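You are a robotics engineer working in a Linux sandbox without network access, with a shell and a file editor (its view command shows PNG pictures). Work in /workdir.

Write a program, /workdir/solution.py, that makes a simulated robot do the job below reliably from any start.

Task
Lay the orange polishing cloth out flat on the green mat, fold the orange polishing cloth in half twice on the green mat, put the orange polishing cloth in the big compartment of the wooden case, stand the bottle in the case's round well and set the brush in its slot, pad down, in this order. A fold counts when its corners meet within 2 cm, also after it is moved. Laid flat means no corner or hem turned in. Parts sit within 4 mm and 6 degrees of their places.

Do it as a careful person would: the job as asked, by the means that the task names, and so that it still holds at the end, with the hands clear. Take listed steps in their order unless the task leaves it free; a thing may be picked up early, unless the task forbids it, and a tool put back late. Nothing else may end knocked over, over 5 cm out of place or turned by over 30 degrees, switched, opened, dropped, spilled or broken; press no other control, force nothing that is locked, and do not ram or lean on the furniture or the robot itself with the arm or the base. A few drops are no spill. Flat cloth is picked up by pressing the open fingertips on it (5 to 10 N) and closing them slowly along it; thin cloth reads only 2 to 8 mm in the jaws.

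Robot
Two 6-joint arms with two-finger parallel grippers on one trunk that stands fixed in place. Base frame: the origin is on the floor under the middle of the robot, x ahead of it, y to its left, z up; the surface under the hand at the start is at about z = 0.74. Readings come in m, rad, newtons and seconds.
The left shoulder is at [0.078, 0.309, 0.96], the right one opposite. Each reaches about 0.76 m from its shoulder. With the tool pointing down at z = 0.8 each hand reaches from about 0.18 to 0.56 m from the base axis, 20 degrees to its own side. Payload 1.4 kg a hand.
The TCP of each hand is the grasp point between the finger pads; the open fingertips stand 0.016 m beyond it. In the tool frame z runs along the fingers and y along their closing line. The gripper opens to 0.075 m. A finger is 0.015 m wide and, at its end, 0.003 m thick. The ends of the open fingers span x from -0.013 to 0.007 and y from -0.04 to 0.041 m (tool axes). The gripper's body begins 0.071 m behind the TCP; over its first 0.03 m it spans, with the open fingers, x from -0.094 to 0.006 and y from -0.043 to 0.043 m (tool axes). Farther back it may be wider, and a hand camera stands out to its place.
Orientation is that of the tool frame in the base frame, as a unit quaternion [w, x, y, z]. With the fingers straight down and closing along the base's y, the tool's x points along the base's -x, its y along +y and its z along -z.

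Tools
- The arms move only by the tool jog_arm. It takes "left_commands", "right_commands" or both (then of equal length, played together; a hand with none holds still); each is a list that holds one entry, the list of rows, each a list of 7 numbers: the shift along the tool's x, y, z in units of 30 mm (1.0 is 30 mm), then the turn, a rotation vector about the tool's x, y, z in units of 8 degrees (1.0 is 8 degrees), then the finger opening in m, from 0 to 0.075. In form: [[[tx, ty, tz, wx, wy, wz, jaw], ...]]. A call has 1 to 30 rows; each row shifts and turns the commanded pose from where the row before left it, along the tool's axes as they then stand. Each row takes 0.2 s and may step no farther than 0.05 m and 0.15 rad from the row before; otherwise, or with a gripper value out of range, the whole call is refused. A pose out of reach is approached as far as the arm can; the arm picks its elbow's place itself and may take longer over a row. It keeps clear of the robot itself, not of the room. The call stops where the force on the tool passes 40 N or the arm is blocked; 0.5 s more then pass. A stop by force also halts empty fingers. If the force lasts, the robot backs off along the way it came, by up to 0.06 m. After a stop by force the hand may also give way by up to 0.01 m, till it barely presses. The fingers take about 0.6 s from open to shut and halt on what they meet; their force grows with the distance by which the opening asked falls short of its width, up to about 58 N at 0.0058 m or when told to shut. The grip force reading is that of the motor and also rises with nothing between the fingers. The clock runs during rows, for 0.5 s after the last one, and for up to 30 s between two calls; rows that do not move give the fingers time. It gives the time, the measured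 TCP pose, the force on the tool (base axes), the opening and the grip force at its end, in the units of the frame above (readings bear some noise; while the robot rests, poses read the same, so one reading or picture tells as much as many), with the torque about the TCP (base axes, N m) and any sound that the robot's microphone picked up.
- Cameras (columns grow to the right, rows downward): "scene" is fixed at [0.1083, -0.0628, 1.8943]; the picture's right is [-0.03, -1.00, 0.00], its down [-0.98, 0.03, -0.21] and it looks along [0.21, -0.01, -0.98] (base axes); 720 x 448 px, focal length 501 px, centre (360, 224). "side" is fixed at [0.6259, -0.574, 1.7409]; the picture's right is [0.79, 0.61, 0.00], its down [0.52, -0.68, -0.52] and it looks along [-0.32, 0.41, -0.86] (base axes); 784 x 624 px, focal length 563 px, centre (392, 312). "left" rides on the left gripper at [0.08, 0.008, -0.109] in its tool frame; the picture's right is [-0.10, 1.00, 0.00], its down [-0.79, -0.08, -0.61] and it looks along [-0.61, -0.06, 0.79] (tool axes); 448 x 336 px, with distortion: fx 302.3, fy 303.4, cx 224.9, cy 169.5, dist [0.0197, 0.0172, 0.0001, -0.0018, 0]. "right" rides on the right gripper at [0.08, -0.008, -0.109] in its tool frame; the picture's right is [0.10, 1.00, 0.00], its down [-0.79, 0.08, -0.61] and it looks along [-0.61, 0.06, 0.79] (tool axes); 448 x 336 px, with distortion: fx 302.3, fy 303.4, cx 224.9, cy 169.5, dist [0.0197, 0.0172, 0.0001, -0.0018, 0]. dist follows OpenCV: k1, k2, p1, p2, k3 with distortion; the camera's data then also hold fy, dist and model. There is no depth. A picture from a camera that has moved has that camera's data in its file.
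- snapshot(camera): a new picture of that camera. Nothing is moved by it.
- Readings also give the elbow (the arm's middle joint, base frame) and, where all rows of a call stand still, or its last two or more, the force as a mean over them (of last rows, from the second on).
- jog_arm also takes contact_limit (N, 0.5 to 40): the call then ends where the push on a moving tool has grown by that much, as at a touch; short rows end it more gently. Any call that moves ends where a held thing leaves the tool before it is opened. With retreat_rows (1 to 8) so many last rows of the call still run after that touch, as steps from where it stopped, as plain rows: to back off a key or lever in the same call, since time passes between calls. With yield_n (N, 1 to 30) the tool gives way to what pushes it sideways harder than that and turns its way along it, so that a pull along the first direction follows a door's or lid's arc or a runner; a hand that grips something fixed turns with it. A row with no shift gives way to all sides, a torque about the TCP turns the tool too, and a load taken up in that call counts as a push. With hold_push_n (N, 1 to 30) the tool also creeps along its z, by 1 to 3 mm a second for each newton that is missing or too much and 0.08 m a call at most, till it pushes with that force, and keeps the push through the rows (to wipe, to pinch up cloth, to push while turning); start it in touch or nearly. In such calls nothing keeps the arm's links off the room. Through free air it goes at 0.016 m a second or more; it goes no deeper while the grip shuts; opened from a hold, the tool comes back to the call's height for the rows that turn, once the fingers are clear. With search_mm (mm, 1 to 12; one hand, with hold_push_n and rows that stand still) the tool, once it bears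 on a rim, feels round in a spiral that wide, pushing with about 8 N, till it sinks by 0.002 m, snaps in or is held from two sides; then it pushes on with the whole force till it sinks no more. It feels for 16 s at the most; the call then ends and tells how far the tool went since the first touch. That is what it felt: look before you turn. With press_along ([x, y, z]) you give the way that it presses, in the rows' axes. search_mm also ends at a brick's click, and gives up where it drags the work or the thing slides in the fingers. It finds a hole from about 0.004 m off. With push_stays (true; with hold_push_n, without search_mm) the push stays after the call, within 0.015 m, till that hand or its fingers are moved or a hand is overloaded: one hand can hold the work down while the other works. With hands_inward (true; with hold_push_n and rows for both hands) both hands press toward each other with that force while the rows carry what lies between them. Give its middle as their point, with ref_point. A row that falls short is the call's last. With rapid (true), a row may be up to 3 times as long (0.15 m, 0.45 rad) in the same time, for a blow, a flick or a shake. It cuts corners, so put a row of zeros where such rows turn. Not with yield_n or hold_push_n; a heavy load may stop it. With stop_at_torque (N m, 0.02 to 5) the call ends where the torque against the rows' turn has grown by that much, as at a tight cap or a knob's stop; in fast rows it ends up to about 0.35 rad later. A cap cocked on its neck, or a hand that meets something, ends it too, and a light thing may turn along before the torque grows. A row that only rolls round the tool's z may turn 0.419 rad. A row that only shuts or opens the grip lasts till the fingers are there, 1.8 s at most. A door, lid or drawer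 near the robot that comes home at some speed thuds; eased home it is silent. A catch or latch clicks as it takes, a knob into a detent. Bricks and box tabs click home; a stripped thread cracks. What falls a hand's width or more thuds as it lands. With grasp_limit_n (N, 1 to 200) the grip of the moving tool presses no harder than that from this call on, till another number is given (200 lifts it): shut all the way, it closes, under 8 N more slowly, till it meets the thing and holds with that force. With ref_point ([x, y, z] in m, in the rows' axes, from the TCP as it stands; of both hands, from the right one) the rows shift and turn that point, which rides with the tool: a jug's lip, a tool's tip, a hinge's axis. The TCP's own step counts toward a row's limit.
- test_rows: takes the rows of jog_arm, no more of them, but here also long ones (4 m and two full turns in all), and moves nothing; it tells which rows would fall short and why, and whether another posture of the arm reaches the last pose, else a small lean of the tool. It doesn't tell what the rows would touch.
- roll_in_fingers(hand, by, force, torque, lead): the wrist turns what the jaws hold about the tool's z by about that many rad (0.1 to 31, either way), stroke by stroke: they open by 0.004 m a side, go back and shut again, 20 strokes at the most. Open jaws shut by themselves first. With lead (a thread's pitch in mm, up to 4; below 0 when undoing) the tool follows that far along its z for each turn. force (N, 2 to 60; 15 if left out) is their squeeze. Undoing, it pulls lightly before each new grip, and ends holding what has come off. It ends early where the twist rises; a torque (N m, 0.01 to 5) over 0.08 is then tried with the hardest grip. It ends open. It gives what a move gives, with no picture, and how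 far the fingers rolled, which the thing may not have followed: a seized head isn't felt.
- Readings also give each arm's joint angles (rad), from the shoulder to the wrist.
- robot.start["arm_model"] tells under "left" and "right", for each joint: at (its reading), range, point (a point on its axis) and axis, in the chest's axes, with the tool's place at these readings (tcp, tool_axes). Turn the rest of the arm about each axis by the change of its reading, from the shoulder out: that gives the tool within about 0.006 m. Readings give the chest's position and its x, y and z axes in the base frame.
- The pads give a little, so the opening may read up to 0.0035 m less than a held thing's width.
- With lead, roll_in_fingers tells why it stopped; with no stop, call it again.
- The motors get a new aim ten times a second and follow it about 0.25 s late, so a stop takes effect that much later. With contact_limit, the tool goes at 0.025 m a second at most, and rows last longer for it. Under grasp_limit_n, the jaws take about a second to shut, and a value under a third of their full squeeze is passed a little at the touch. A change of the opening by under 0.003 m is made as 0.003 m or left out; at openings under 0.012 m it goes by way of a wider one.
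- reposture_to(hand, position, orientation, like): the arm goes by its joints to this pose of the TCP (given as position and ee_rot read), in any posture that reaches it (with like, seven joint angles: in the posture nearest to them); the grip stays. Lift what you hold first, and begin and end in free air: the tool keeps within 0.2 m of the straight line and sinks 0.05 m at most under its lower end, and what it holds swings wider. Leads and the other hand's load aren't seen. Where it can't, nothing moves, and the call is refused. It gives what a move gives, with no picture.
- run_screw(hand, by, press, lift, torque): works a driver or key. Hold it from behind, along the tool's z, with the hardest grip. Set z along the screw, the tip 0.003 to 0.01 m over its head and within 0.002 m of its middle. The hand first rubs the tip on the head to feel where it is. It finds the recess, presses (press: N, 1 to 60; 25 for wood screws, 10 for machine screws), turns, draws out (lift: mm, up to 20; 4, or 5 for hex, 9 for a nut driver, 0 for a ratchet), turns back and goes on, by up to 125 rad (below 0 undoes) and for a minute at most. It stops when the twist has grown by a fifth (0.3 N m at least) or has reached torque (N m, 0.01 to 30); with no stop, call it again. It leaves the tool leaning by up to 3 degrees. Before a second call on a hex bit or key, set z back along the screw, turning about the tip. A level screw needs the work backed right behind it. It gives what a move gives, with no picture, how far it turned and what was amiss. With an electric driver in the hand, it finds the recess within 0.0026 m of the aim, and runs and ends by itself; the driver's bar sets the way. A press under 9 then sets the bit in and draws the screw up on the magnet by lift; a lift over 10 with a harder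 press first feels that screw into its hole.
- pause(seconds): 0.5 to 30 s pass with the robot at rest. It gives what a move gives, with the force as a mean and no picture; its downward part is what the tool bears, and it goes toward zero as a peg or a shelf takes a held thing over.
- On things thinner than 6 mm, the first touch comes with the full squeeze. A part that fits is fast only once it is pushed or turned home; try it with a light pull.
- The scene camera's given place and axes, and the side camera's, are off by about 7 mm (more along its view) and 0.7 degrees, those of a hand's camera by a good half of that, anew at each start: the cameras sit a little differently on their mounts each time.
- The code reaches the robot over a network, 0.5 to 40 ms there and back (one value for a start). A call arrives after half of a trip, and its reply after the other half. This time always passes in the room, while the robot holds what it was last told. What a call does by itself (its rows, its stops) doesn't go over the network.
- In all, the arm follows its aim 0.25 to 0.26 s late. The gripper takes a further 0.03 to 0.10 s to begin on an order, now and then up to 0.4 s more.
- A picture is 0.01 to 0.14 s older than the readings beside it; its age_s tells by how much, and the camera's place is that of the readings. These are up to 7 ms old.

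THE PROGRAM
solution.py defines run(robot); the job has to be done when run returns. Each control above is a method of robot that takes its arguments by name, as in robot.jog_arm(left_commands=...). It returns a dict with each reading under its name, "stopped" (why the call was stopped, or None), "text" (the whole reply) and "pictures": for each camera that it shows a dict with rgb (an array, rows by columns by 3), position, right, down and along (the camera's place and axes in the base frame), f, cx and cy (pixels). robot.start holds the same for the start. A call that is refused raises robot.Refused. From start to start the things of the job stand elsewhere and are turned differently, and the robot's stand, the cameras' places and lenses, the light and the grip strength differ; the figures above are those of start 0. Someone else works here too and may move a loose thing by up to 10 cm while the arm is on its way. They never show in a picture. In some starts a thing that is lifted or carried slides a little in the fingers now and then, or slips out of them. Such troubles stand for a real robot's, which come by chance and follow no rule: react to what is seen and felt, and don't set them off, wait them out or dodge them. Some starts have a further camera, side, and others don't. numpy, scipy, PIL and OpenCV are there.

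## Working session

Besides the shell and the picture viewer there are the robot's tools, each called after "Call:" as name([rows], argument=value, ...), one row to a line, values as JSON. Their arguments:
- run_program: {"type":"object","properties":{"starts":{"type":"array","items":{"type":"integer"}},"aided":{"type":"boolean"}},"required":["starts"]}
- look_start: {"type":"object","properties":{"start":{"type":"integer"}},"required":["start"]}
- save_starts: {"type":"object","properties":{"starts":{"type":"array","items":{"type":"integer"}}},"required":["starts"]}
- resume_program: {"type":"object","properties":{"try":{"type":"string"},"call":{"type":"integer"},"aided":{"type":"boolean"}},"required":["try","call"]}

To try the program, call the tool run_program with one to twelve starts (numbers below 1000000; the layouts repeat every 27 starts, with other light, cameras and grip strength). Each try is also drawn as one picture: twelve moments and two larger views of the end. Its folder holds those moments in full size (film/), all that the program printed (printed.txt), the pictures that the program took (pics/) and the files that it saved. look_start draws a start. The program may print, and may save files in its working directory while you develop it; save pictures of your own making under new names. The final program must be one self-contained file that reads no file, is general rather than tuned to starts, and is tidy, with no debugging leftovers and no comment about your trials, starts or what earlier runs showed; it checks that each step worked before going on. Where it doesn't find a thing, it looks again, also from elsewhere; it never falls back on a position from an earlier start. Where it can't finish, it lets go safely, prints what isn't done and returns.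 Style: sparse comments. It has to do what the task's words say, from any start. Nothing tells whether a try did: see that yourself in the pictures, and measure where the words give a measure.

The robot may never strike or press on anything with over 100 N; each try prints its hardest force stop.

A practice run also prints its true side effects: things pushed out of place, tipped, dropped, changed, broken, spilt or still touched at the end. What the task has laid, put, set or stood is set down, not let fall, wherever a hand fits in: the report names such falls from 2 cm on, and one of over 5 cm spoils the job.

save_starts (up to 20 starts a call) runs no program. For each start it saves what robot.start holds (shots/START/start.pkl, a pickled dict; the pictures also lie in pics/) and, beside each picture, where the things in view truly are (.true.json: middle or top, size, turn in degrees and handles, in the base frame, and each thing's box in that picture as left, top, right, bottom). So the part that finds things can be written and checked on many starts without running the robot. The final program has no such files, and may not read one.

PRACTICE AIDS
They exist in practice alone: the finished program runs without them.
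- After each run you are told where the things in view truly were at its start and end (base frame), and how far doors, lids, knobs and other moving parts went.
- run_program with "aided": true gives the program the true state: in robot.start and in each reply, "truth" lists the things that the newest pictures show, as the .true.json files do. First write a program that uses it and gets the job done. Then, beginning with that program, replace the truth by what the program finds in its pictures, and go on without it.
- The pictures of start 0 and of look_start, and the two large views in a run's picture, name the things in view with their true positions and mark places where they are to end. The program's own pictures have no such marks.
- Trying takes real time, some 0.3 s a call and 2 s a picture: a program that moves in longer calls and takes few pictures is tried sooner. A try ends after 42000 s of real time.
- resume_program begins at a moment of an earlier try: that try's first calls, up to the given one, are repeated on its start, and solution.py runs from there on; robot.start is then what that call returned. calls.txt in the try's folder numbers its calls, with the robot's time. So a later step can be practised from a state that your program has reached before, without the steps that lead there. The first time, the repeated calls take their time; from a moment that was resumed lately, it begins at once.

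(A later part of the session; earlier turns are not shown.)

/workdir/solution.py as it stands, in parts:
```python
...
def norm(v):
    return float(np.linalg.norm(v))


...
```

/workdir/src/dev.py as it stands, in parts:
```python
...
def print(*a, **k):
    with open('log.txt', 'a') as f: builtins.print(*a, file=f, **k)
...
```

Call:
run_program(starts=[1012,1013,1014,1015,1016,1017,1018,1019,1020,1021,1022,1023], aided=false)

```text
start 1012: the program ran to its end; ended at 1069 s after 636 calls; force stops 0; side effects: none; picture: runs/271_start1012/film.png
truly, at the start (base frame, m): orange polishing cloth middle [0.448, -0.372, 0.758], its own corners [[0.405, -0.262, 0.741], [0.452, -0.32, 0.741], [0.543, -0.42, 0.741], [0.399, -0.419, 0.741]], 26% lying open; green mat top [0.475, -0.105, 0.74], turned -90.0 degrees; big compartment of the wooden case top [0.435, 0.248, 0.75], turned -90.0 degrees; cleaner bottle middle [0.532, 0.465, 0.789], turned -112.0 degrees; record brush middle [0.399, 0.382, 0.76], turned -81.0 degrees; cleaning job tray middle [0.435, 0.26, 0.747], turned -90.0 degrees; wooden case middle [0.435, 0.218, 0.758], turned -90.0 degrees
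truly, at the end (base frame, m): orange polishing cloth middle [0.434, 0.249, 0.753], its own corners [[0.492, 0.191, 0.756], [0.496, 0.187, 0.753], [0.49, 0.186, 0.752], [0.49, 0.189, 0.751]], 26% lying open; green mat top [0.475, -0.105, 0.74], turned -90.0 degrees; big compartment of the wooden case top [0.432, 0.248, 0.75], turned -91.0 degrees; cleaner bottle middle [0.485, 0.132, 0.799], turned -152.0 degrees; record brush middle [0.402, 0.132, 0.765], turned -91.0 degrees; cleaning job tray middle [0.435, 0.26, 0.747], turned -90.0 degrees; wooden case middle [0.431, 0.218, 0.758], turned -91.0 degrees; channel one fader middle [0.434, -0.747, 0.789], slid to 0.0 (shut 0.0, open 0.07); channel two fader middle [0.431, -0.778, 0.789], slid to 0.008 (shut 0.0, open 0.07)
truly, parts that move: channel one fader slides from 0 (shut) to 70 (open) mm: 0 at the start, 0 to 0 on the way, 0 at the end; channel two fader slides from 0 (shut) to 70 (open) mm: 8 at the start, 8 to 8 on the way, 8 at the end; channel three fader slides from 0 (shut) to 70 (open) mm: 4 at the start, 4 to 4 on the way, 4 at the end; channel four fader slides from 0 (shut) to 70 (open) mm: 0 at the start, 0 to 0 on the way, 0 at the end
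Spreading the cloth anew: the corners do not meet
The cloth, the bottle and the brush are in the case.

start 1013: the program ran to its end; ended at 761 s after 438 calls; force stops 0; side effects: none; picture: runs/271_start1013/film.png
truly, at the start (base frame, m): orange polishing cloth middle [0.465, -0.309, 0.757], its own corners [[0.476, -0.193, 0.741], [0.47, -0.289, 0.741], [0.515, -0.383, 0.744], [0.474, -0.254, 0.773]], 24% lying open; green mat top [0.525, -0.055, 0.74], turned -90.0 degrees; big compartment of the wooden case top [0.485, 0.298, 0.75], turned -90.0 degrees; cleaner bottle middle [0.523, 0.543, 0.789], turned -73.0 degrees; record brush middle [0.449, 0.432, 0.76], turned -81.0 degrees; cleaning job tray middle [0.485, 0.31, 0.747], turned -90.0 degrees; wooden case middle [0.485, 0.268, 0.758], turned -90.0 degrees
truly, at the end (base frame, m): orange polishing cloth middle [0.484, 0.316, 0.755], its own corners [[0.542, 0.258, 0.751], [0.544, 0.259, 0.751], [0.544, 0.265, 0.759], [0.539, 0.254, 0.762]], 25% lying open; green mat top [0.525, -0.055, 0.74], turned -90.0 degrees; big compartment of the wooden case top [0.481, 0.298, 0.75], turned -91.0 degrees; cleaner bottle middle [0.536, 0.182, 0.799], turned -114.0 degrees; record brush middle [0.453, 0.182, 0.765], turned -91.0 degrees; cleaning job tray middle [0.485, 0.31, 0.747], turned -90.0 degrees; wooden case middle [0.481, 0.268, 0.758], turned -91.0 degrees; channel one fader middle [0.484, -0.698, 0.789], slid to 0.0 (shut 0.0, open 0.07); channel two fader middle [0.481, -0.728, 0.789], slid to 0.008 (shut 0.0, open 0.07); channel three fader middle [0.466, -0.755, 0.789], slid to 0.004 (shut 0.0, open 0.07); channel four fader middle [0.451, -0.781, 0.789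], slid to 0.0 (shut 0.0, open 0.07)
truly, parts that move: channel one fader slides from 0 (shut) to 70 (open) mm: 0 at the start, 0 to 0 on the way, 0 at the end; channel two fader slides from 0 (shut) to 70 (open) mm: 8 at the start, 8 to 8 on the way, 8 at the end; channel three fader slides from 0 (shut) to 70 (open) mm: 4 at the start, 4 to 4 on the way, 4 at the end; channel four fader slides from 0 (shut) to 70 (open) mm: 0 at the start, 0 to 0 on the way, 0 at the end
The cloth, the bottle and the brush are in the case.

start 1014: the program ran to its end; ended at 868 s after 506 calls; force stops 0; side effects: none; picture: runs/271_start1014/film.png
truly, at the start (base frame, m): orange polishing cloth middle [0.437, -0.38, 0.757], its own corners [[0.376, -0.292, 0.741], [0.431, -0.354, 0.741], [0.557, -0.431, 0.741], [0.37, -0.407, 0.741]], 30% lying open; green mat top [0.475, -0.055, 0.74], turned -90.0 degrees; big compartment of the wooden case top [0.435, 0.298, 0.75], turned -90.0 degrees; cleaner bottle middle [0.525, 0.545, 0.789], turned 158.0 degrees; record brush middle [0.399, 0.432, 0.76], turned -81.0 degrees; cleaning job tray middle [0.435, 0.31, 0.747], turned -90.0 degrees; wooden case middle [0.435, 0.268, 0.758], turned -90.0 degrees
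truly, at the end (base frame, m): orange polishing cloth middle [0.436, 0.299, 0.753], its own corners [[0.494, 0.237, 0.763], [0.491, 0.237, 0.761], [0.493, 0.243, 0.757], [0.496, 0.24, 0.753]], 26% lying open; green mat top [0.475, -0.055, 0.74], turned -90.0 degrees; big compartment of the wooden case top [0.434, 0.296, 0.75], turned -90.0 degrees; cleaner bottle middle [0.489, 0.181, 0.799], turned 112.0 degrees; record brush middle [0.406, 0.181, 0.765], turned -91.0 degrees; cleaning job tray middle [0.435, 0.31, 0.747], turned -90.0 degrees; wooden case middle [0.433, 0.266, 0.758], turned -90.0 degrees; channel one fader middle [0.434, -0.697, 0.789], slid to 0.0 (shut 0.0, open 0.07); channel two fader middle [0.431, -0.728, 0.789], slid to 0.008 (shut 0.0, open 0.07); channel three fader middle [0.416, -0.755, 0.789], slid to 0.004 (shut 0.0, open 0.07); channel four fader middle [0.401, -0.781, 0.789], slid to 0.0 (shut 0.0, open 0.07)
truly, parts that move: channel one fader slides from 0 (shut) to 70 (open) mm: 0 at the start, 0 to 0 on the way, 0 at the end; channel two fader slides from 0 (shut) to 70 (open) mm: 8 at the start, 8 to 8 on the way, 8 at the end; channel three fader slides from 0 (shut) to 70 (open) mm: 4 at the start, 4 to 4 on the way, 4 at the end; channel four fader slides from 0 (shut) to 70 (open) mm: 0 at the start, 0 to 0 on the way, 0 at the end
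The cloth, the bottle and the brush are in the case.

start 1015: the program ran to its end; ended at 2976 s after 2066 calls; force stops 1, the hardest at 40 N; side effects: none; picture: runs/271_start1015/film.png
truly, at the start (base frame, m): orange polishing cloth middle [0.426, -0.453, 0.755], its own corners [[0.398, -0.351, 0.741], [0.427, -0.417, 0.741], [0.521, -0.516, 0.741], [0.377, -0.472, 0.741]], 26% lying open; green mat top [0.425, -0.105, 0.74], turned -90.0 degrees; big compartment of the wooden case top [0.385, 0.248, 0.75], turned -90.0 degrees; cleaner bottle middle [0.449, 0.489, 0.789], turned -152.0 degrees; record brush middle [0.349, 0.382, 0.76], turned -81.0 degrees; cleaning job tray middle [0.385, 0.26, 0.747], turned -90.0 degrees; wooden case middle [0.385, 0.218, 0.758], turned -90.0 degrees
truly, at the end (base frame, m): orange polishing cloth middle [0.413, -0.076, 0.741], its own corners [[0.288, 0.057, 0.742], [0.546, 0.049, 0.741], [0.535, -0.206, 0.741], [0.28, -0.2, 0.741]], 100% lying open; green mat top [0.425, -0.105, 0.74], turned -90.0 degrees; big compartment of the wooden case top [0.385, 0.248, 0.75], turned -90.0 degrees; cleaner bottle middle [0.449, 0.489, 0.789], turned -152.0 degrees; record brush middle [0.349, 0.382, 0.76], turned -81.0 degrees; cleaning job tray middle [0.385, 0.26, 0.747], turned -90.0 degrees; wooden case middle [0.385, 0.218, 0.758], turned -90.0 degrees; channel one fader middle [0.385, -0.747, 0.789], slid to 0.0 (shut 0.0, open 0.07); channel two fader middle [0.381, -0.778, 0.789], slid to 0.008 (shut 0.0, open 0.07); channel three fader middle [0.366, -0.804, 0.789], slid to 0.004 (shut 0.0, open 0.07)
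truly, parts that move: channel one fader slides from 0 (shut) to 70 (open) mm: 0 at the start, 0 to 0 on the way, 0 at the end; channel two fader slides from 0 (shut) to 70 (open) mm: 8 at the start, 8 to 8 on the way, 8 at the end; channel three fader slides from 0 (shut) to 70 (open) mm: 4 at the start, 4 to 4 on the way, 4 at the end; channel four fader slides from 0 (shut) to 70 (open) mm: 0 at the start, 0 to 0 on the way, 0 at the end; channel five fader slides from 0 (shut) to 70 (open) mm: 8 at the start, 8 to 8 on the way, 8 at the end; channel six fader slides from 0 (shut) to 70 (open) mm: 4 at the start, 4 to 4 on the way, 4 at the end; effect fader slides from 0 (shut) to 70 (open) mm: 0 at the start, 0 to 0 on the way, 0 at the end
Trying again: the hands did not get hold of the corners
Spreading the cloth anew: the hands did not get hold of the cloth
Spreading the cloth anew: the hands did not get hold of the cloth
Spreading the cloth anew: the hands did not get hold of the cloth
Spreading the cloth anew: the hands did not get hold of the cloth
Spreading the cloth anew: the hands did not get hold of the cloth
Spreading the cloth anew: the hands did not get hold of the cloth
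Spreading the cloth anew: the hands did not get hold of the cloth
Spreading the cloth anew: the hands did not get hold of the cloth
Spreading the cloth anew: the hands did not get hold of the cloth
Spreading the cloth anew: the hands did not get hold of the cloth
Spreading the cloth anew: the hands did not get hold of the cloth
Spreading the cloth anew: the hands did not get hold of the cloth
Spreading the cloth anew: the hands did not get hold of the cloth
Spreading the cloth anew: the hands did not get hold of the cloth
Spreading the cloth anew: the hands did not get hold of the cloth
Spreading the cloth anew: the hands did not get hold of the cloth
Spreading the cloth anew: the hands did not get hold of the cloth
Spreading the cloth anew: the hands did not get hold of the cloth
Spreading the cloth anew: the hands did not get hold of the cloth
Spreading the cloth anew: the hands did not get hold of the cloth
Spreading the cloth anew: the hands did not get hold of the cloth
Spreading the cloth anew: the hands did not get hold of the cloth
Spreading the cloth anew: the hands did not get hold of the cloth
Spreading the cloth anew: the hands did not get hold of the cloth
Trying again: a move was cut short
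Spreading the cloth anew: the hands did not get hold of the cloth
Spreading the cloth anew: the hands did not get hold of the cloth
Spreading the cloth anew: the hands did not get hold of the cloth
Not put away: the cloth, the bottle and the brush (the cloth would not lie flat).

start 1016: the program ran to its end; ended at 1813 s after 1040 calls; force stops 0; side effects: none; picture: runs/271_start1016/film.png
truly, at the start (base frame, m): orange polishing cloth middle [0.537, -0.404, 0.756], its own corners [[0.508, -0.298, 0.741], [0.546, -0.376, 0.741], [0.597, -0.468, 0.741], [0.564, -0.379, 0.741]], 28% lying open; green mat top [0.525, -0.055, 0.74], turned -90.0 degrees; big compartment of the wooden case top [0.485, 0.298, 0.75], turned -90.0 degrees; cleaner bottle middle [0.471, 0.549, 0.789], turned 42.0 degrees; record brush middle [0.449, 0.432, 0.76], turned -81.0 degrees; cleaning job tray middle [0.485, 0.31, 0.747], turned -90.0 degrees; wooden case middle [0.485, 0.268, 0.758], turned -90.0 degrees
truly, at the end (base frame, m): orange polishing cloth middle [0.488, 0.306, 0.754], its own corners [[0.548, 0.255, 0.756], [0.558, 0.255, 0.753], [0.556, 0.247, 0.755], [0.545, 0.265, 0.758]], 26% lying open; green mat top [0.525, -0.055, 0.74], turned -90.0 degrees; big compartment of the wooden case top [0.483, 0.298, 0.75], turned -90.0 degrees; cleaner bottle middle [0.538, 0.182, 0.799], turned -2.0 degrees; record brush middle [0.455, 0.182, 0.765], turned -91.0 degrees; cleaning job tray middle [0.485, 0.31, 0.747], turned -90.0 degrees; wooden case middle [0.483, 0.268, 0.758], turned -90.0 degrees; channel one fader middle [0.484, -0.698, 0.789], slid to 0.0 (shut 0.0, open 0.07); channel two fader middle [0.481, -0.728, 0.789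], slid to 0.008 (shut 0.0, open 0.07); channel three fader middle [0.466, -0.755, 0.789], slid to 0.004 (shut 0.0, open 0.07); channel four fader middle [0.451, -0.781, 0.789], slid to 0.0 (shut 0.0, open 0.07)
truly, parts that move: channel one fader slides from 0 (shut) to 70 (open) mm: 0 at the start, 0 to 0 on the way, 0 at the end; channel two fader slides from 0 (shut) to 70 (open) mm: 8 at the start, 8 to 8 on the way, 8 at the end; channel three fader slides from 0 (shut) to 70 (open) mm: 4 at the start, 4 to 4 on the way, 4 at the end; channel four fader slides from 0 (shut) to 70 (open) mm: 0 at the start, 0 to 0 on the way, 0 at the end
Spreading the cloth anew: the corners do not meet
Spreading the cloth anew: the cloth lies askew
The cloth, the bottle and the brush are in the case.

start 1017: the program ran to its end; ended at 1889 s after 1143 calls; force stops 0; side effects: none; picture: runs/271_start1017/film.png
truly, at the start (base frame, m): orange polishing cloth middle [0.535, -0.44, 0.759], its own corners [[0.52, -0.332, 0.741], [0.542, -0.425, 0.74], [0.607, -0.502, 0.741], [0.526, -0.383, 0.794]], 23% lying open; green mat top [0.525, -0.105, 0.74], turned -90.0 degrees; big compartment of the wooden case top [0.485, 0.248, 0.75], turned -90.0 degrees; cleaner bottle middle [0.55, 0.489, 0.789], turned 155.0 degrees; record brush middle [0.449, 0.382, 0.76], turned -81.0 degrees; cleaning job tray middle [0.485, 0.26, 0.747], turned -90.0 degrees; wooden case middle [0.485, 0.218, 0.758], turned -90.0 degrees
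truly, at the end (base frame, m): orange polishing cloth middle [0.484, 0.247, 0.754], its own corners [[0.554, 0.199, 0.754], [0.552, 0.195, 0.754], [0.551, 0.209, 0.756], [0.546, 0.201, 0.764]], 26% lying open; green mat top [0.525, -0.105, 0.74], turned -90.0 degrees; big compartment of the wooden case top [0.481, 0.248, 0.75], turned -91.0 degrees; cleaner bottle middle [0.535, 0.132, 0.799], turned 114.0 degrees; record brush middle [0.451, 0.133, 0.765], turned -91.0 degrees; cleaning job tray middle [0.485, 0.26, 0.747], turned -90.0 degrees; wooden case middle [0.481, 0.218, 0.758], turned -91.0 degrees; channel one fader middle [0.484, -0.748, 0.789], slid to 0.0 (shut 0.0, open 0.07); channel two fader middle [0.481, -0.778, 0.789], slid to 0.008 (shut 0.0, open 0.07)
truly, parts that move: channel one fader slides from 0 (shut) to 70 (open) mm: 0 at the start, 0 to 0 on the way, 0 at the end; channel two fader slides from 0 (shut) to 70 (open) mm: 8 at the start, 8 to 8 on the way, 8 at the end; channel three fader slides from 0 (shut) to 70 (open) mm: 4 at the start, 4 to 4 on the way, 4 at the end; channel four fader slides from 0 (shut) to 70 (open) mm: 0 at the start, 0 to 0 on the way, 0 at the end; channel five fader slides from 0 (shut) to 70 (open) mm: 8 at the start, 8 to 8 on the way, 8 at the end; channel six fader slides from 0 (shut) to 70 (open) mm: 4 at the start, 4 to 4 on the way, 4 at the end; effect fader slides from 0 (shut) to 70 (open) mm: 0 at the start, 0 to 0 on the way, 0 at the end
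Spreading the cloth anew: the cloth does not lie folded in the case
Spreading the cloth anew: the corners do not meet
Spreading the cloth anew: the cloth does not lie folded in the case
The cloth, the bottle and the brush are in the case.

start 1018: the program ran to its end; ended at 536 s after 326 calls; force stops 0; side effects: none; picture: runs/271_start1018/film.png
truly, at the start (base frame, m): orange polishing cloth middle [0.423, -0.495, 0.756], its own corners [[0.376, -0.394, 0.741], [0.424, -0.463, 0.741], [0.519, -0.526, 0.741], [0.418, -0.446, 0.775]], 23% lying open; green mat top [0.475, -0.155, 0.74], turned -90.0 degrees; big compartment of the wooden case top [0.435, 0.198, 0.75], turned -90.0 degrees; cleaner bottle middle [0.436, 0.423, 0.789], turned 34.0 degrees; record brush middle [0.399, 0.332, 0.76], turned -81.0 degrees; cleaning job tray middle [0.435, 0.21, 0.747], turned -90.0 degrees; wooden case middle [0.435, 0.168, 0.758], turned -90.0 degrees
truly, at the end (base frame, m): orange polishing cloth middle [0.43, 0.195, 0.753], its own corners [[0.486, 0.133, 0.751], [0.488, 0.131, 0.752], [0.484, 0.132, 0.755], [0.486, 0.136, 0.75]], 26% lying open; green mat top [0.475, -0.155, 0.74], turned -90.0 degrees; big compartment of the wooden case top [0.432, 0.198, 0.75], turned -91.0 degrees; cleaner bottle middle [0.487, 0.081, 0.799], turned -10.0 degrees; record brush middle [0.402, 0.082, 0.765], turned -91.0 degrees; cleaning job tray middle [0.435, 0.21, 0.747], turned -90.0 degrees; wooden case middle [0.431, 0.168, 0.758], turned -91.0 degrees
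truly, parts that move: channel one fader slides from 0 (shut) to 70 (open) mm: 0 at the start, 0 to 0 on the way, 0 at the end
The cloth, the bottle and the brush are in the case.

start 1019: the program ran to its end; ended at 2835 s after 1596 calls; force stops 0; side effects: none; picture: runs/271_start1019/film.png
truly, at the start (base frame, m): orange polishing cloth middle [0.439, -0.395, 0.749], its own corners [[0.407, -0.28, 0.741], [0.433, -0.361, 0.741], [0.535, -0.442, 0.739], [0.401, -0.453, 0.716]], 21% lying open; green mat top [0.425, -0.005, 0.74], turned -90.0 degrees; big compartment of the wooden case top [0.385, 0.348, 0.75], turned -90.0 degrees; cleaner bottle middle [0.468, 0.571, 0.789], turned 158.0 degrees; record brush middle [0.349, 0.482, 0.76], turned -81.0 degrees; cleaning job tray middle [0.385, 0.36, 0.747], turned -90.0 degrees; wooden case middle [0.385, 0.318, 0.758], turned -90.0 degrees
truly, at the end (base frame, m): orange polishing cloth middle [0.392, 0.459, 0.754], its own corners [[0.453, 0.396, 0.759], [0.448, 0.396, 0.753], [0.45, 0.409, 0.754], [0.452, 0.394, 0.754]], 27% lying open; green mat top [0.425, -0.005, 0.74], turned -90.0 degrees; big compartment of the wooden case top [0.386, 0.456, 0.75], turned -93.0 degrees; cleaner bottle middle [0.436, 0.337, 0.799], turned 128.0 degrees; record brush middle [0.353, 0.56, 0.76], turned -93.0 degrees; wooden case middle [0.384, 0.426, 0.758], turned -93.0 degrees; cleaning job tray middle [0.382, 0.41, 0.747], turned -93.0 degrees; channel one fader middle [0.385, -0.647, 0.789], slid to 0.0 (shut 0.0, open 0.07); channel two fader middle [0.381, -0.678, 0.789], slid to 0.008 (shut 0.0, open 0.07); channel three fader middle [0.366, -0.705, 0.789], slid to 0.004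 (shut 0.0, open 0.07); channel four fader middle [0.351, -0.731, 0.789], slid to 0.0 (shut 0.0, open 0.07); channel five fader middle [0.347, -0.762, 0.789], slid to 0.008 (shut 0.0, open 0.07); channel six fader middle [0.332, -0.788, 0.789], slid to 0.004 (shut 0.0, open 0.07); effect fader middle [0.317, -0.814, 0.789], slid to 0.0 (shut 0.0, open 0.07)
truly, parts that move: channel one fader slides from 0 (shut) to 70 (open) mm: 0 at the start, 0 to 0 on the way, 0 at the end; channel two fader slides from 0 (shut) to 70 (open) mm: 8 at the start, 8 to 8 on the way, 8 at the end; channel three fader slides from 0 (shut) to 70 (open) mm: 4 at the start, 4 to 4 on the way, 4 at the end; channel four fader slides from 0 (shut) to 70 (open) mm: 0 at the start, 0 to 0 on the way, 0 at the end; channel five fader slides from 0 (shut) to 70 (open) mm: 8 at the start, 8 to 8 on the way, 8 at the end; channel six fader slides from 0 (shut) to 70 (open) mm: 4 at the start, 4 to 4 on the way, 4 at the end; effect fader slides from 0 (shut) to 70 (open) mm: 0 at the start, 0 to 0 on the way, 0 at the end
Spreading the cloth anew: the hands did not get hold of the cloth
Spreading the cloth anew: the cloth lies askew
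Spreading the cloth anew: the cloth does not lie folded in the case
Not put away: the brush (the brush would not go into its place).

start 1020: the program ran to its end; ended at 1082 s after 626 calls; force stops 0; side effects: none; picture: runs/271_start1020/film.png
truly, at the start (base frame, m): orange polishing cloth middle [0.498, -0.327, 0.757], its own corners [[0.483, -0.223, 0.741], [0.485, -0.309, 0.741], [0.556, -0.415, 0.741], [0.536, -0.292, 0.741]], 26% lying open; green mat top [0.575, -0.055, 0.74], turned -90.0 degrees; big compartment of the wooden case top [0.535, 0.298, 0.75], turned -90.0 degrees; cleaner bottle middle [0.585, 0.518, 0.789], turned -89.0 degrees; record brush middle [0.499, 0.432, 0.76], turned -81.0 degrees; cleaning job tray middle [0.535, 0.31, 0.747], turned -90.0 degrees; wooden case middle [0.535, 0.268, 0.758], turned -90.0 degrees
truly, at the end (base frame, m): orange polishing cloth middle [0.532, 0.313, 0.755], its own corners [[0.591, 0.254, 0.752], [0.575, 0.271, 0.753], [0.59, 0.26, 0.756], [0.588, 0.253, 0.754]], 24% lying open; green mat top [0.575, -0.055, 0.74], turned -90.0 degrees; big compartment of the wooden case top [0.532, 0.297, 0.75], turned -91.0 degrees; cleaner bottle middle [0.587, 0.182, 0.799], turned -124.0 degrees; record brush middle [0.502, 0.181, 0.765], turned -91.0 degrees; cleaning job tray middle [0.535, 0.31, 0.747], turned -90.0 degrees; wooden case middle [0.531, 0.267, 0.758], turned -91.0 degrees; channel one fader middle [0.534, -0.698, 0.789], slid to 0.0 (shut 0.0, open 0.07); channel two fader middle [0.531, -0.728, 0.789], slid to 0.008 (shut 0.0, open 0.07)
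truly, parts that move: channel one fader slides from 0 (shut) to 70 (open) mm: 0 at the start, 0 to 0 on the way, 0 at the end; channel two fader slides from 0 (shut) to 70 (open) mm: 8 at the start, 8 to 8 on the way, 8 at the end; channel three fader slides from 0 (shut) to 70 (open) mm: 4 at the start, 4 to 4 on the way, 4 at the end; channel four fader slides from 0 (shut) to 70 (open) mm: 0 at the start, 0 to 0 on the way, 0 at the end; channel five fader slides from 0 (shut) to 70 (open) mm: 8 at the start, 8 to 8 on the way, 8 at the end; channel six fader slides from 0 (shut) to 70 (open) mm: 4 at the start, 4 to 4 on the way, 4 at the end; effect fader slides from 0 (shut) to 70 (open) mm: 0 at the start, 0 to 0 on the way, 0 at the end; group fader slides from 0 (shut) to 70 (open) mm: 0 at the start, 0 to 0 on the way, 0 at the end
The cloth, the bottle and the brush are in the case.

start 1021: the program ran to its end; ended at 513 s after 321 calls; force stops 0; side effects: none; picture: runs/271_start1021/film.png
truly, at the start (base frame, m): orange polishing cloth middle [0.479, -0.423, 0.753], its own corners [[0.481, -0.321, 0.741], [0.487, -0.407, 0.741], [0.521, -0.488, 0.696], [0.461, -0.385, 0.763]], 20% lying open; green mat top [0.525, -0.055, 0.74], turned -90.0 degrees; big compartment of the wooden case top [0.485, 0.298, 0.75], turned -90.0 degrees; cleaner bottle middle [0.535, 0.528, 0.789], turned 131.0 degrees; record brush middle [0.449, 0.432, 0.76], turned -81.0 degrees; cleaning job tray middle [0.485, 0.31, 0.747], turned -90.0 degrees; wooden case middle [0.485, 0.268, 0.758], turned -90.0 degrees
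truly, at the end (base frame, m): orange polishing cloth middle [0.485, 0.312, 0.754], its own corners [[0.548, 0.253, 0.756], [0.543, 0.247, 0.757], [0.542, 0.253, 0.755], [0.539, 0.254, 0.753]], 26% lying open; green mat top [0.525, -0.055, 0.74], turned -90.0 degrees; big compartment of the wooden case top [0.481, 0.298, 0.75], turned -91.0 degrees; cleaner bottle middle [0.536, 0.182, 0.799], turned 92.0 degrees; record brush middle [0.452, 0.182, 0.765], turned -91.0 degrees; cleaning job tray middle [0.485, 0.31, 0.747], turned -90.0 degrees; wooden case middle [0.481, 0.268, 0.758], turned -91.0 degrees; channel one fader middle [0.484, -0.698, 0.789], slid to 0.0 (shut 0.0, open 0.07); channel two fader middle [0.481, -0.728, 0.789], slid to 0.008 (shut 0.0, open 0.07); channel three fader middle [0.466, -0.755, 0.789], slid to 0.004 (shut 0.0, open 0.07); channel four fader middle [0.451, -0.781, 0.789], slid to 0.0 (shut 0.0, open 0.07)
truly, parts that move: channel one fader slides from 0 (shut) to 70 (open) mm: 0 at the start, 0 to 0 on the way, 0 at the end; channel two fader slides from 0 (shut) to 70 (open) mm: 8 at the start, 8 to 8 on the way, 8 at the end; channel three fader slides from 0 (shut) to 70 (open) mm: 4 at the start, 4 to 4 on the way, 4 at the end; channel four fader slides from 0 (shut) to 70 (open) mm: 0 at the start, 0 to 0 on the way, 0 at the end
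The cloth, the bottle and the brush are in the case.

start 1022: the program ran to its end; ended at 758 s after 451 calls; force stops 0; side effects: none; picture: runs/271_start1022/film.png
truly, at the start (base frame, m): orange polishing cloth middle [0.549, -0.384, 0.758], its own corners [[0.539, -0.275, 0.741], [0.559, -0.36, 0.741], [0.628, -0.461, 0.741], [0.475, -0.386, 0.741]], 28% lying open; green mat top [0.525, -0.105, 0.74], turned -90.0 degrees; big compartment of the wooden case top [0.485, 0.248, 0.75], turned -90.0 degrees; cleaner bottle middle [0.525, 0.476, 0.789], turned 106.0 degrees; record brush middle [0.449, 0.382, 0.76], turned -81.0 degrees; cleaning job tray middle [0.485, 0.26, 0.747], turned -90.0 degrees; wooden case middle [0.485, 0.218, 0.758], turned -90.0 degrees
truly, at the end (base frame, m): orange polishing cloth middle [0.487, 0.247, 0.753], its own corners [[0.546, 0.188, 0.753], [0.543, 0.181, 0.752], [0.544, 0.191, 0.752], [0.546, 0.189, 0.75]], 26% lying open; green mat top [0.525, -0.105, 0.74], turned -90.0 degrees; big compartment of the wooden case top [0.482, 0.246, 0.75], turned -91.0 degrees; cleaner bottle middle [0.537, 0.13, 0.799], turned 65.0 degrees; record brush middle [0.453, 0.13, 0.765], turned -90.0 degrees; cleaning job tray middle [0.485, 0.26, 0.747], turned -90.0 degrees; wooden case middle [0.482, 0.216, 0.758], turned -91.0 degrees; channel one fader middle [0.484, -0.748, 0.789], slid to 0.0 (shut 0.0, open 0.07)
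truly, parts that move: channel one fader slides from 0 (shut) to 70 (open) mm: 0 at the start, 0 to 0 on the way, 0 at the end
The cloth, the bottle and the brush are in the case.

start 1023: the program ran to its end; ended at 866 s after 537 calls; force stops 0; side effects: none; picture: runs/271_start1023/film.png
truly, at the start (base frame, m): orange polishing cloth middle [0.482, -0.344, 0.755], its own corners [[0.504, -0.234, 0.741], [0.519, -0.321, 0.741], [0.544, -0.427, 0.741], [0.425, -0.367, 0.742]], 34% lying open; green mat top [0.475, -0.055, 0.74], turned -90.0 degrees; big compartment of the wooden case top [0.435, 0.298, 0.75], turned -90.0 degrees; cleaner bottle middle [0.498, 0.512, 0.789], turned -99.0 degrees; record brush middle [0.399, 0.432, 0.76], turned -81.0 degrees; cleaning job tray middle [0.435, 0.31, 0.747], turned -90.0 degrees; wooden case middle [0.435, 0.268, 0.758], turned -90.0 degrees
truly, at the end (base frame, m): orange polishing cloth middle [0.437, 0.298, 0.753], its own corners [[0.504, 0.242, 0.753], [0.498, 0.244, 0.752], [0.499, 0.242, 0.751], [0.497, 0.246, 0.757]], 27% lying open; green mat top [0.475, -0.055, 0.74], turned -90.0 degrees; big compartment of the wooden case top [0.433, 0.298, 0.75], turned -91.0 degrees; cleaner bottle middle [0.486, 0.182, 0.799], turned -140.0 degrees; record brush middle [0.403, 0.182, 0.765], turned -91.0 degrees; cleaning job tray middle [0.435, 0.31, 0.747], turned -90.0 degrees; wooden case middle [0.433, 0.268, 0.758], turned -91.0 degrees; channel one fader middle [0.434, -0.697, 0.789], slid to 0.0 (shut 0.0, open 0.07); channel two fader middle [0.431, -0.728, 0.789], slid to 0.008 (shut 0.0, open 0.07); channel three fader middle [0.416, -0.755, 0.789], slid to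 0.004 (shut 0.0, open 0.07); channel four fader middle [0.401, -0.781, 0.789], slid to 0.0 (shut 0.0, open 0.07)
truly, parts that move: channel one fader slides from 0 (shut) to 70 (open) mm: 0 at the start, 0 to 0 on the way, 0 at the end; channel two fader slides from 0 (shut) to 70 (open) mm: 8 at the start, 8 to 8 on the way, 8 at the end; channel three fader slides from 0 (shut) to 70 (open) mm: 4 at the start, 4 to 4 on the way, 4 at the end; channel four fader slides from 0 (shut) to 70 (open) mm: 0 at the start, 0 to 0 on the way, 0 at the end
The cloth, the bottle and the brush are in the case.
```

```bash
cd /workdir && cp solution.py final_271.py && cp -r src src_bak_271 && python3 -c "
import numpy as np, itertools
C={1012:[[0.492, 0.191, 0.756], [0.496, 0.187, 0.753], [0.49, 0.186, 0.752], [0.49, 0.189, 0.751]],
1013:[[0.542, 0.258, 0.751], [0.544, 0.259, 0.751], [0.544, 0.265, 0.759], [0.539, 0.254, 0.762]],
1014:[[0.494, 0.237, 0.763], [0.491, 0.237, 0.761], [0.493, 0.243, 0.757], [0.496, 0.24, 0.753]],
1016:[[0.548, 0.255, 0.756], [0.558, 0.255, 0.753], [0.556, 0.247, 0.755], [0.545, 0.265, 0.758]],
1017:[[0.554, 0.199, 0.754], [0.552, 0.195, 0.754], [0.551, 0.209, 0.756], [0.546, 0.201, 0.764]],
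1018:[[0.486, 0.133, 0.751], [0.488, 0.131, 0.752], [0.484, 0.132, 0.755], [0.486, 0.136, 0.75]],
1019:[[0.453, 0.396, 0.759], [0.448, 0.396, 0.753], [0.45, 0.409, 0.754], [0.452, 0.394, 0.754]],
1020:[[0.591, 0.254, 0.752], [0.575, 0.271, 0.753], [0.59, 0.26, 0.756], [0.588, 0.253, 0.754]],
1021:[[0.548, 0.253, 0.756], [0.543, 0.247, 0.757], [0.542, 0.253, 0.755], [0.539, 0.254, 0.753]],
1022:[[0.546, 0.188, 0.753], [0.543, 0.181, 0.752], [0.544, 0.191, 0.752], [0.546, 0.189, 0.75]],
1023:[[0.504, 0.242, 0.753], [0.498, 0.244, 0.752], [0.499, 0.242, 0.751], [0.497, 0.246, 0.757]]}
for k,c in C.items():
    c=np.array(c); print(k, {(i,j):round(1000*np.linalg.norm(c[i]-c[j]),1) for i,j in itertools.combinations(range(4),2)})
"; tail -30 runs/271_start1019/calls.txt | cut -c1-200; ls runs/271_start1019/pics | tail -20
```

```text
1012 {(0, 1): np.float64(6.4), (0, 2): np.float64(6.7), (0, 3): np.float64(5.7), (1, 2): np.float64(6.2), (1, 3): np.float64(6.6), (2, 3): np.float64(3.2)}
1013 {(0, 1): np.float64(2.2), (0, 2): np.float64(10.8), (0, 3): np.float64(12.1), (1, 2): np.float64(10.0), (1, 3): np.float64(13.1), (2, 3): np.float64(12.4)}
1014 {(0, 1): np.float64(3.6), (0, 2): np.float64(8.5), (0, 3): np.float64(10.6), (1, 2): np.float64(7.5), (1, 3): np.float64(9.9), (2, 3): np.float64(5.8)}
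1016 {(0, 1): np.float64(10.4), (0, 2): np.float64(11.4), (0, 3): np.float64(10.6), (1, 2): np.float64(8.5), (1, 3): np.float64(17.1), (2, 3): np.float64(21.3)}
1017 {(0, 1): np.float64(4.5), (0, 2): np.float64(10.6), (0, 3): np.float64(13.0), (1, 2): np.float64(14.2), (1, 3): np.float64(13.1), (2, 3): np.float64(12.4)}
1018 {(0, 1): np.float64(3.0), (0, 2): np.float64(4.6), (0, 3): np.float64(3.2), (1, 2): np.float64(5.1), (1, 3): np.float64(5.7), (2, 3): np.float64(6.7)}
1019 {(0, 1): np.float64(7.8), (0, 2): np.float64(14.2), (0, 3): np.float64(5.5), (1, 2): np.float64(13.2), (1, 3): np.float64(4.6), (2, 3): np.float64(15.1)}
1020 {(0, 1): np.float64(23.4), (0, 2): np.float64(7.3), (0, 3): np.float64(3.7), (1, 2): np.float64(18.8), (1, 3): np.float64(22.2), (2, 3): np.float64(7.5)}
1021 {(0, 1): np.float64(7.9), (0, 2): np.float64(6.1), (0, 3): np.float64(9.5), (1, 2): np.float64(6.4), (1, 3): np.float64(9.0), (2, 3): np.float64(3.7)}
1022 {(0, 1): np.float64(7.7), (0, 2): np.float64(3.7), (0, 3): np.float64(3.2), (1, 2): np.float64(10.0), (1, 3): np.float64(8.8), (2, 3): np.float64(3.5)}
1023 {(0, 1): np.float64(6.4), (0, 2): np.float64(5.4), (0, 3): np.float64(9.0), (1, 2): np.float64(2.4), (1, 3): np.float64(5.5), (2, 3): np.float64(7.5)}
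1567 2760.4 s jog_arm
1568 2766.3 s jog_arm
1569 2767.3 s jog_arm
1570 2768.8 s jog_arm
1571 2770.5 s jog_arm
1572 2770.6 s snapshot
1573 2770.6 s snapshot
1574 2770.7 s snapshot
1575 2779.9 s jog_arm
1576 2779.9 s snapshot
1577 2781.9 s jog_arm
1578 2787.9 s jog_arm
1579 2788.0 s snapshot
1580 2790.3 s jog_arm
1581 2790.3 s snapshot
1582 2791.6 s jog_arm
1583 2791.7 s snapshot
1584 2793.1 s jog_arm
1585 2794.1 s jog_arm
1586 2804.6 s jog_arm
1587 2810.9 s jog_arm
1588 2812.1 s jog_arm
1589 2813.0 s jog_arm
1590 2823.6 s jog_arm
1591 2829.5 s jog_arm
1592 2830.5 s jog_arm
1593 2831.4 s jog_arm
1594 2832.6 s jog_arm
1595 2833.8 s jog_arm
1596 2835.3 s jog_arm
975_scene.json
975_scene.png
976_side.json
976_side.png
978_left.json
978_left.png
981_right.json
981_right.png
983_right.json
983_right.png
988_scene.json
988_scene.png
989_side.json
989_side.png
991_right.json
991_right.png
998_scene.json
998_scene.png
999_side.json
999_side.png
```

View /workdir/runs/271_start1019/film.png

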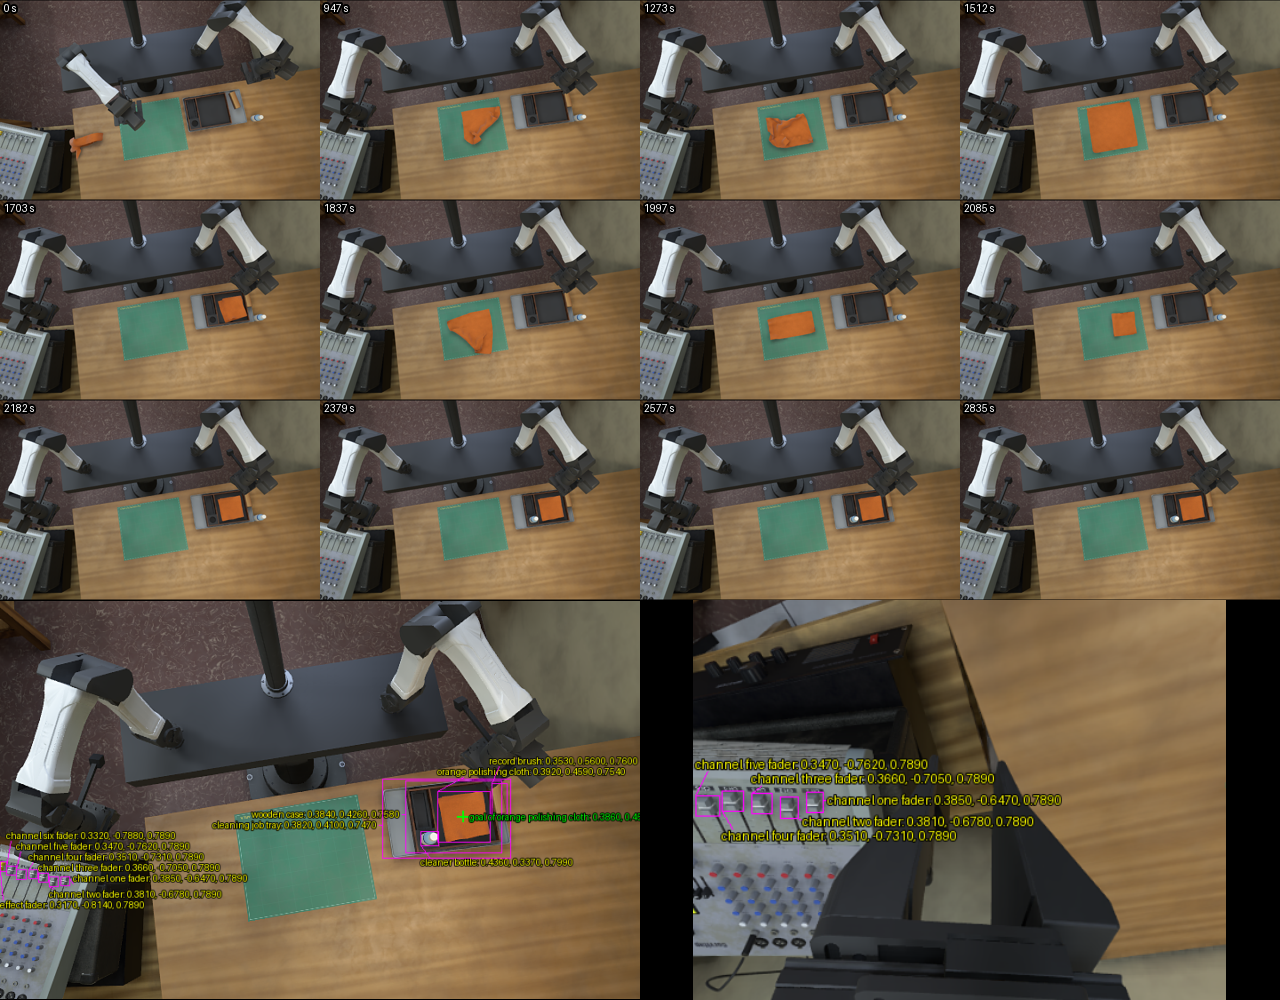

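View /workdir/runs/271_start1015/film.png

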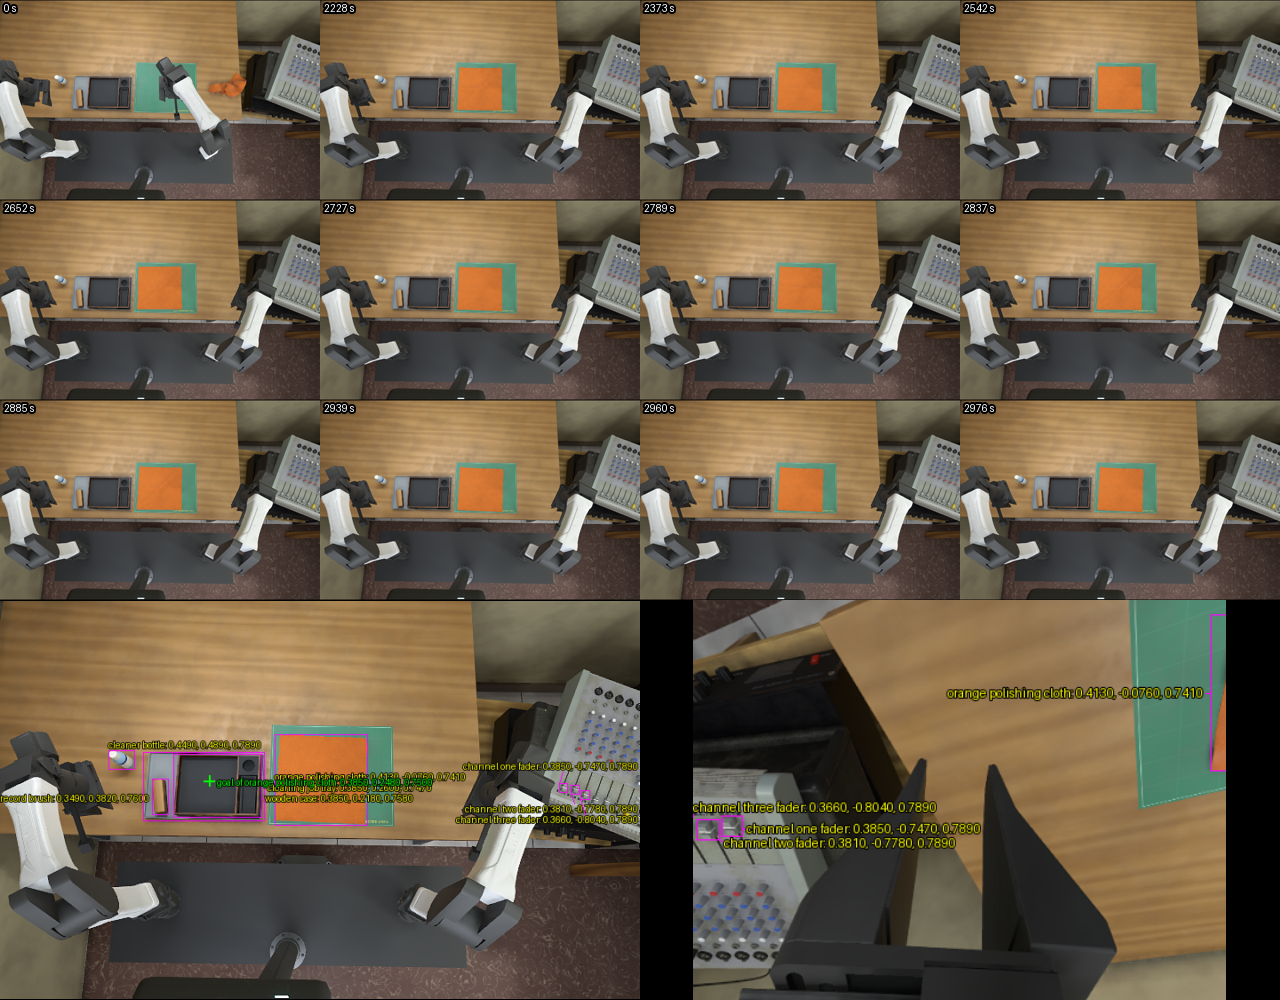

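```bash
cd /workdir && ls src; grep -n "did not get hold" solution.py; grep -n "^def \|^class " solution.py | sed -n 40,200p | tr '\n' ';' | cut -c1-5000; ls runs/271_start1015; sed -n 1900,1990p runs/271_start1015/calls.txt | cut -c1-120 | tr '\n' ';'; grep -n -v "jog_arm$\|snapshot$" runs/271_start1015/calls.txt | head -20
```

```text
a_core.py
b_hands.py
c_see.py
d_spread.py
dev.py
e_fold.py
exp1.py
exp10.py
exp100.py
exp101.py
exp102.py
exp103.py
exp104.py
exp105.py
exp106.py
exp107.py
exp108.py
exp109.py
exp11.py
exp110.py
exp112.py
exp113.py
exp12.py
exp13.py
exp14.py
exp15.py
exp16.py
exp17.py
exp18.py
exp19.py
exp2.py
exp20.py
exp21.py
exp22.py
exp23.py
exp24.py
exp25.py
exp26.py
exp27.py
exp28.py
exp29.py
exp3.py
exp30.py
exp31.py
exp32.py
exp33.py
exp34.py
exp35.py
exp36.py
exp37.py
exp38.py
exp4.py
exp40.py
exp41.py
exp42.py
exp43.py
exp44.py
exp45.py
exp46.py
exp47.py
exp48.py
exp49.py
exp5.py
exp50.py
exp51.py
exp52.py
exp53.py
exp54.py
exp55.py
exp56.py
exp57.py
exp58.py
exp59.py
exp6.py
exp60.py
exp61.py
exp62.py
exp63.py
exp64.py
exp65.py
exp66.py
exp7.py
exp70.py
exp71.py
exp72.py
exp73.py
exp74.py
exp75.py
exp76.py
exp77.py
exp78.py
exp79.py
exp8.py
exp80.py
exp81.py
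exp82.py
exp83.py
exp84.py
exp85.py
exp86.py
exp87.py
exp88.py
exp89.py
exp9.py
exp90.py
exp91.py
exp92.py
exp93.py
exp94.py
exp95.py
exp96.py
exp97.py
exp98.py
exp99.py
exp_cal.py
f_things.py
full.py
g_stow.py
h_run.py
k.py
kin0.py
old_fold.py
var.py
x_book.py
x_flip.py
x_single.py
x_smooth.py
x_trial.py
x_util.py
1390:         "the hands did not get hold of the corners")
1892:    raise Setback("the left hand did not get hold of the cloth")
1910:    raise Setback("the hands did not get hold of the cloth")
832:def back_off(rig, arms):;839:def let_go(rig, arms, gap=0.025):;844:def iron(rig, places, gap, push):;854:def stroke(rig, strokes):;884:def grow(mask, size):;888:def cloth_pixels(view, dimmest=ON_MAT):;899:class Corner:;932:def cross(a, b):;936:def fit_line(points):;945:class Shape:;1032:def shadows(view, points, cloth, *blurs):;1042:def has_flap(view, shape, height):;1048:def last_corner(view, corner, along, across, dimmest):;1075:def survey(rig, arms=()):;1081:def search(rig):;1097:def lane(rig):;1102:def remote(rig):;1107:def inside(xy, inward, closing, gap):;1113:def closer(rig, arm, xy, inward, within=0.015):;1125:def take(rig, corners, gap=GAP, slack=0.7, single=False):;1169:def release(rig, arms):;1174:def put_down(rig):;1185:def trail(rig, arm, length):;1198:def sweep(rig, span, path, inward, **options):;1212:def between(rig):;1216:def shake(rig, arms, jerk):;1221:def hang(rig, longest, x, inward):;1234:def lay_away(rig, inward):;1240:def lay_flat(rig, inward):;1252:def draw_up(rig, shape):;1262:def corner_goal(rig, half, key):;1267:def drag_corners(rig, corners, half, *keys):;1273:def first_hold(rig, shape, tried):;1283:def take_top(rig, arms, xy, floor=0.0, vigour=0):;1295:def take_tail(rig, holder):;1314:def open_out(rig, holder):;1326:def peer(rig, arm,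 xy):;1336:def stretch(rig, shape):;1356:def is_flat(rig, shape):;1363:def slide_near(rig, shape):;1380:def relay(rig, shape, again):;1398:def workable(rig, arm, xy):;1407:def wipe(rig, shape, through, course):;1449:def creases(shape):;1466:def smooth(rig, shape):;1495:def spread(rig, layered):;1543:def unmoved(view, shape):;1553:def halved(rig, places, lead):;1566:def take_middle(rig, shape):;1586:def fold_once(rig, shape):;1610:def toe(arm, width):;1615:def hem_corner(shape, centre, yaw, side):;1622:def headroom(view, arm, corner, ahead):;1633:def take_end(rig, shape, corner, yaw):;1687:def fold_twice(rig, shape):;1732:def bearing_tilt(arm, xy):;1736:def flatten(rig, shape):;1753:def turn(rig, shape):;1768:def rim(shape, centre, outward):;1776:def scoop(rig, shape):;1810:def tow(rig, arm, path):;1821:def pack(rig, shape):;1834:def corner_gap(rig, arm, view, shape, key, floor, dimmest):;1852:def gap_on_mat(rig, shape, key):;1860:def on_case(rig):;1866:def in_bay(rig, shape):;1870:def is_packed(rig):;1875:def fetch(rig):;1895:def advance(rig, step, shape, size, within):;1913:def fold_and_pack(rig, shape):;1929:def put_cloth_away(rig):;1950:def circle(radius, z, centre=(0, 0), count=24):;1955:def frame(half, z, centre=(0, 0)):;1960:def segments(line):;1964:def turned_to(edges, eye, side):;1969:def silhouette(points, eye):;1976:class Thing:;2038:class Case(Thing):;2052:class Bottle(Thing):;2070:class Brush(Thing):;2084:def patches(grid, mask, size, rim, count):;2098:def plan_view(rig, view, height):;2103:def support(rig, xy):;2111:def find_case(rig, views):;2122:def find_brush(rig, view):;2130:def find_bottle(rig, view):;2139:def inspect(rig, arm, point, height=0.15, slant=0.42):;2151:def over_bay(rig, case):;2156:def vantages(rig):;2166:def locate_case(rig):;2176:def locate(rig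, kind):;2189:def settle(rig, arm, pose, within, **options):;2203:def holding(thing, hold):;2208:def hold_of(thing, pose):;2212:def held(kind, hold, pose):;2217:def raised(pose, height):;2221:def upright(rig, kind, xy, height):;2226:def berth(rig, kind, height=FLOOR):;2230:def route(rig, thing, detour):;2241:def plan_grasp(rig, thing):;2259:def straddle(rig, arm, pose):;2269:def clutch(rig, arm, pose, width):;2279:def pick(rig, thing, hold):;2298:def review(rig, kind, hold):;2309:def leaning(goal, shift, height, roll, pitch):;2316:def insert(rig, kind, hold):;2336:def withdraw(rig, kind):;2345:def is_stowed(rig, kind):;2356:def stow(rig, kind):;2386:def job(rig):;2403:def run(robot):;
calls.txt
film
film.png
pics
printed.txt
solution.py
1900 2742.8 s jog_arm;1901 2744.2 s jog_arm;1902 2748.0 s jog_arm;1903 2750.3 s jog_arm;1904 2751.1 s jog_arm;1905 2752.0 s jog_arm;1906 2752.0 s snapshot;1907 2752.1 s snapshot;1908 2753.1 s jog_arm;1909 2760.4 s jog_arm;1910 2761.6 s jog_arm;1911 2763.1 s jog_arm;1912 2764.2 s jog_arm;1913 2768.0 s jog_arm;1914 2768.0 s snapshot;1915 2768.1 s snapshot;1916 2772.1 s jog_arm;1917 2772.1 s snapshot;1918 2773.4 s jog_arm;1919 2774.5 s jog_arm;1920 2778.3 s jog_arm;1921 2778.3 s snapshot;1922 2778.4 s snapshot;1923 2782.4 s jog_arm;1924 2782.4 s snapshot;1925 2783.9 s jog_arm;1926 2785.0 s jog_arm;1927 2788.8 s jog_arm;1928 2788.8 s snapshot;1929 2788.9 s snapshot;1930 2790.1 s jog_arm;1931 2790.2 s snapshot;1932 2790.2 s snapshot;1933 2792.3 s jog_arm;1934 2792.3 s snapshot;1935 2793.7 s jog_arm;1936 2795.5 s jog_arm;1937 2795.5 s snapshot;1938 2795.6 s snapshot;1939 2799.0 s jog_arm;1940 2800.5 s jog_arm;1941 2802.1 s jog_arm;1942 2803.0 s jog_arm;1943 2806.2 s jog_arm;1944 2806.2 s snapshot;1945 2806.2 s snapshot;1946 2810.3 s jog_arm;1947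 2810.3 s snapshot;1948 2811.6 s jog_arm;1949 2812.8 s jog_arm;1950 2816.5 s jog_arm;1951 2816.6 s snapshot;1952 2816.6 s snapshot;1953 2820.6 s jog_arm;1954 2820.7 s snapshot;1955 2822.1 s jog_arm;1956 2823.2 s jog_arm;1957 2827.0 s jog_arm;1958 2827.0 s snapshot;1959 2827.1 s snapshot;1960 2831.1 s jog_arm;1961 2831.1 s snapshot;1962 2832.5 s jog_arm;1963 2833.6 s jog_arm;1964 2837.4 s jog_arm;1965 2837.4 s snapshot;1966 2837.4 s snapshot;1967 2841.5 s jog_arm;1968 2841.5 s snapshot;1969 2843.0 s jog_arm;1970 2844.1 s jog_arm;1971 2847.8 s jog_arm;1972 2847.9 s snapshot;1973 2847.9 s snapshot;1974 2851.9 s jog_arm;1975 2851.9 s snapshot;1976 2853.2 s jog_arm;1977 2854.3 s jog_arm;1978 2858.1 s jog_arm;1979 2858.1 s snapshot;1980 2858.2 s snapshot;1981 2862.2 s jog_arm;1982 2862.2 s snapshot;1983 2863.5 s jog_arm;1984 2864.6 s jog_arm;1985 2868.4 s jog_arm;1986 2868.4 s snapshot;1987 2868.4 s snapshot;1988 2872.5 s jog_arm;1989 2872.5 s snapshot;1990 2873.8 s jog_arm;111:111 174.0 s reposture_to
112:112 174.8 s reposture_to
228:228 390.1 s reposture_to
229:229 390.9 s reposture_to
1633:1633 2371.7 s reposture_to
1858:1858 2683.4 s reposture_to
1859:1859 2684.1 s reposture_to
```

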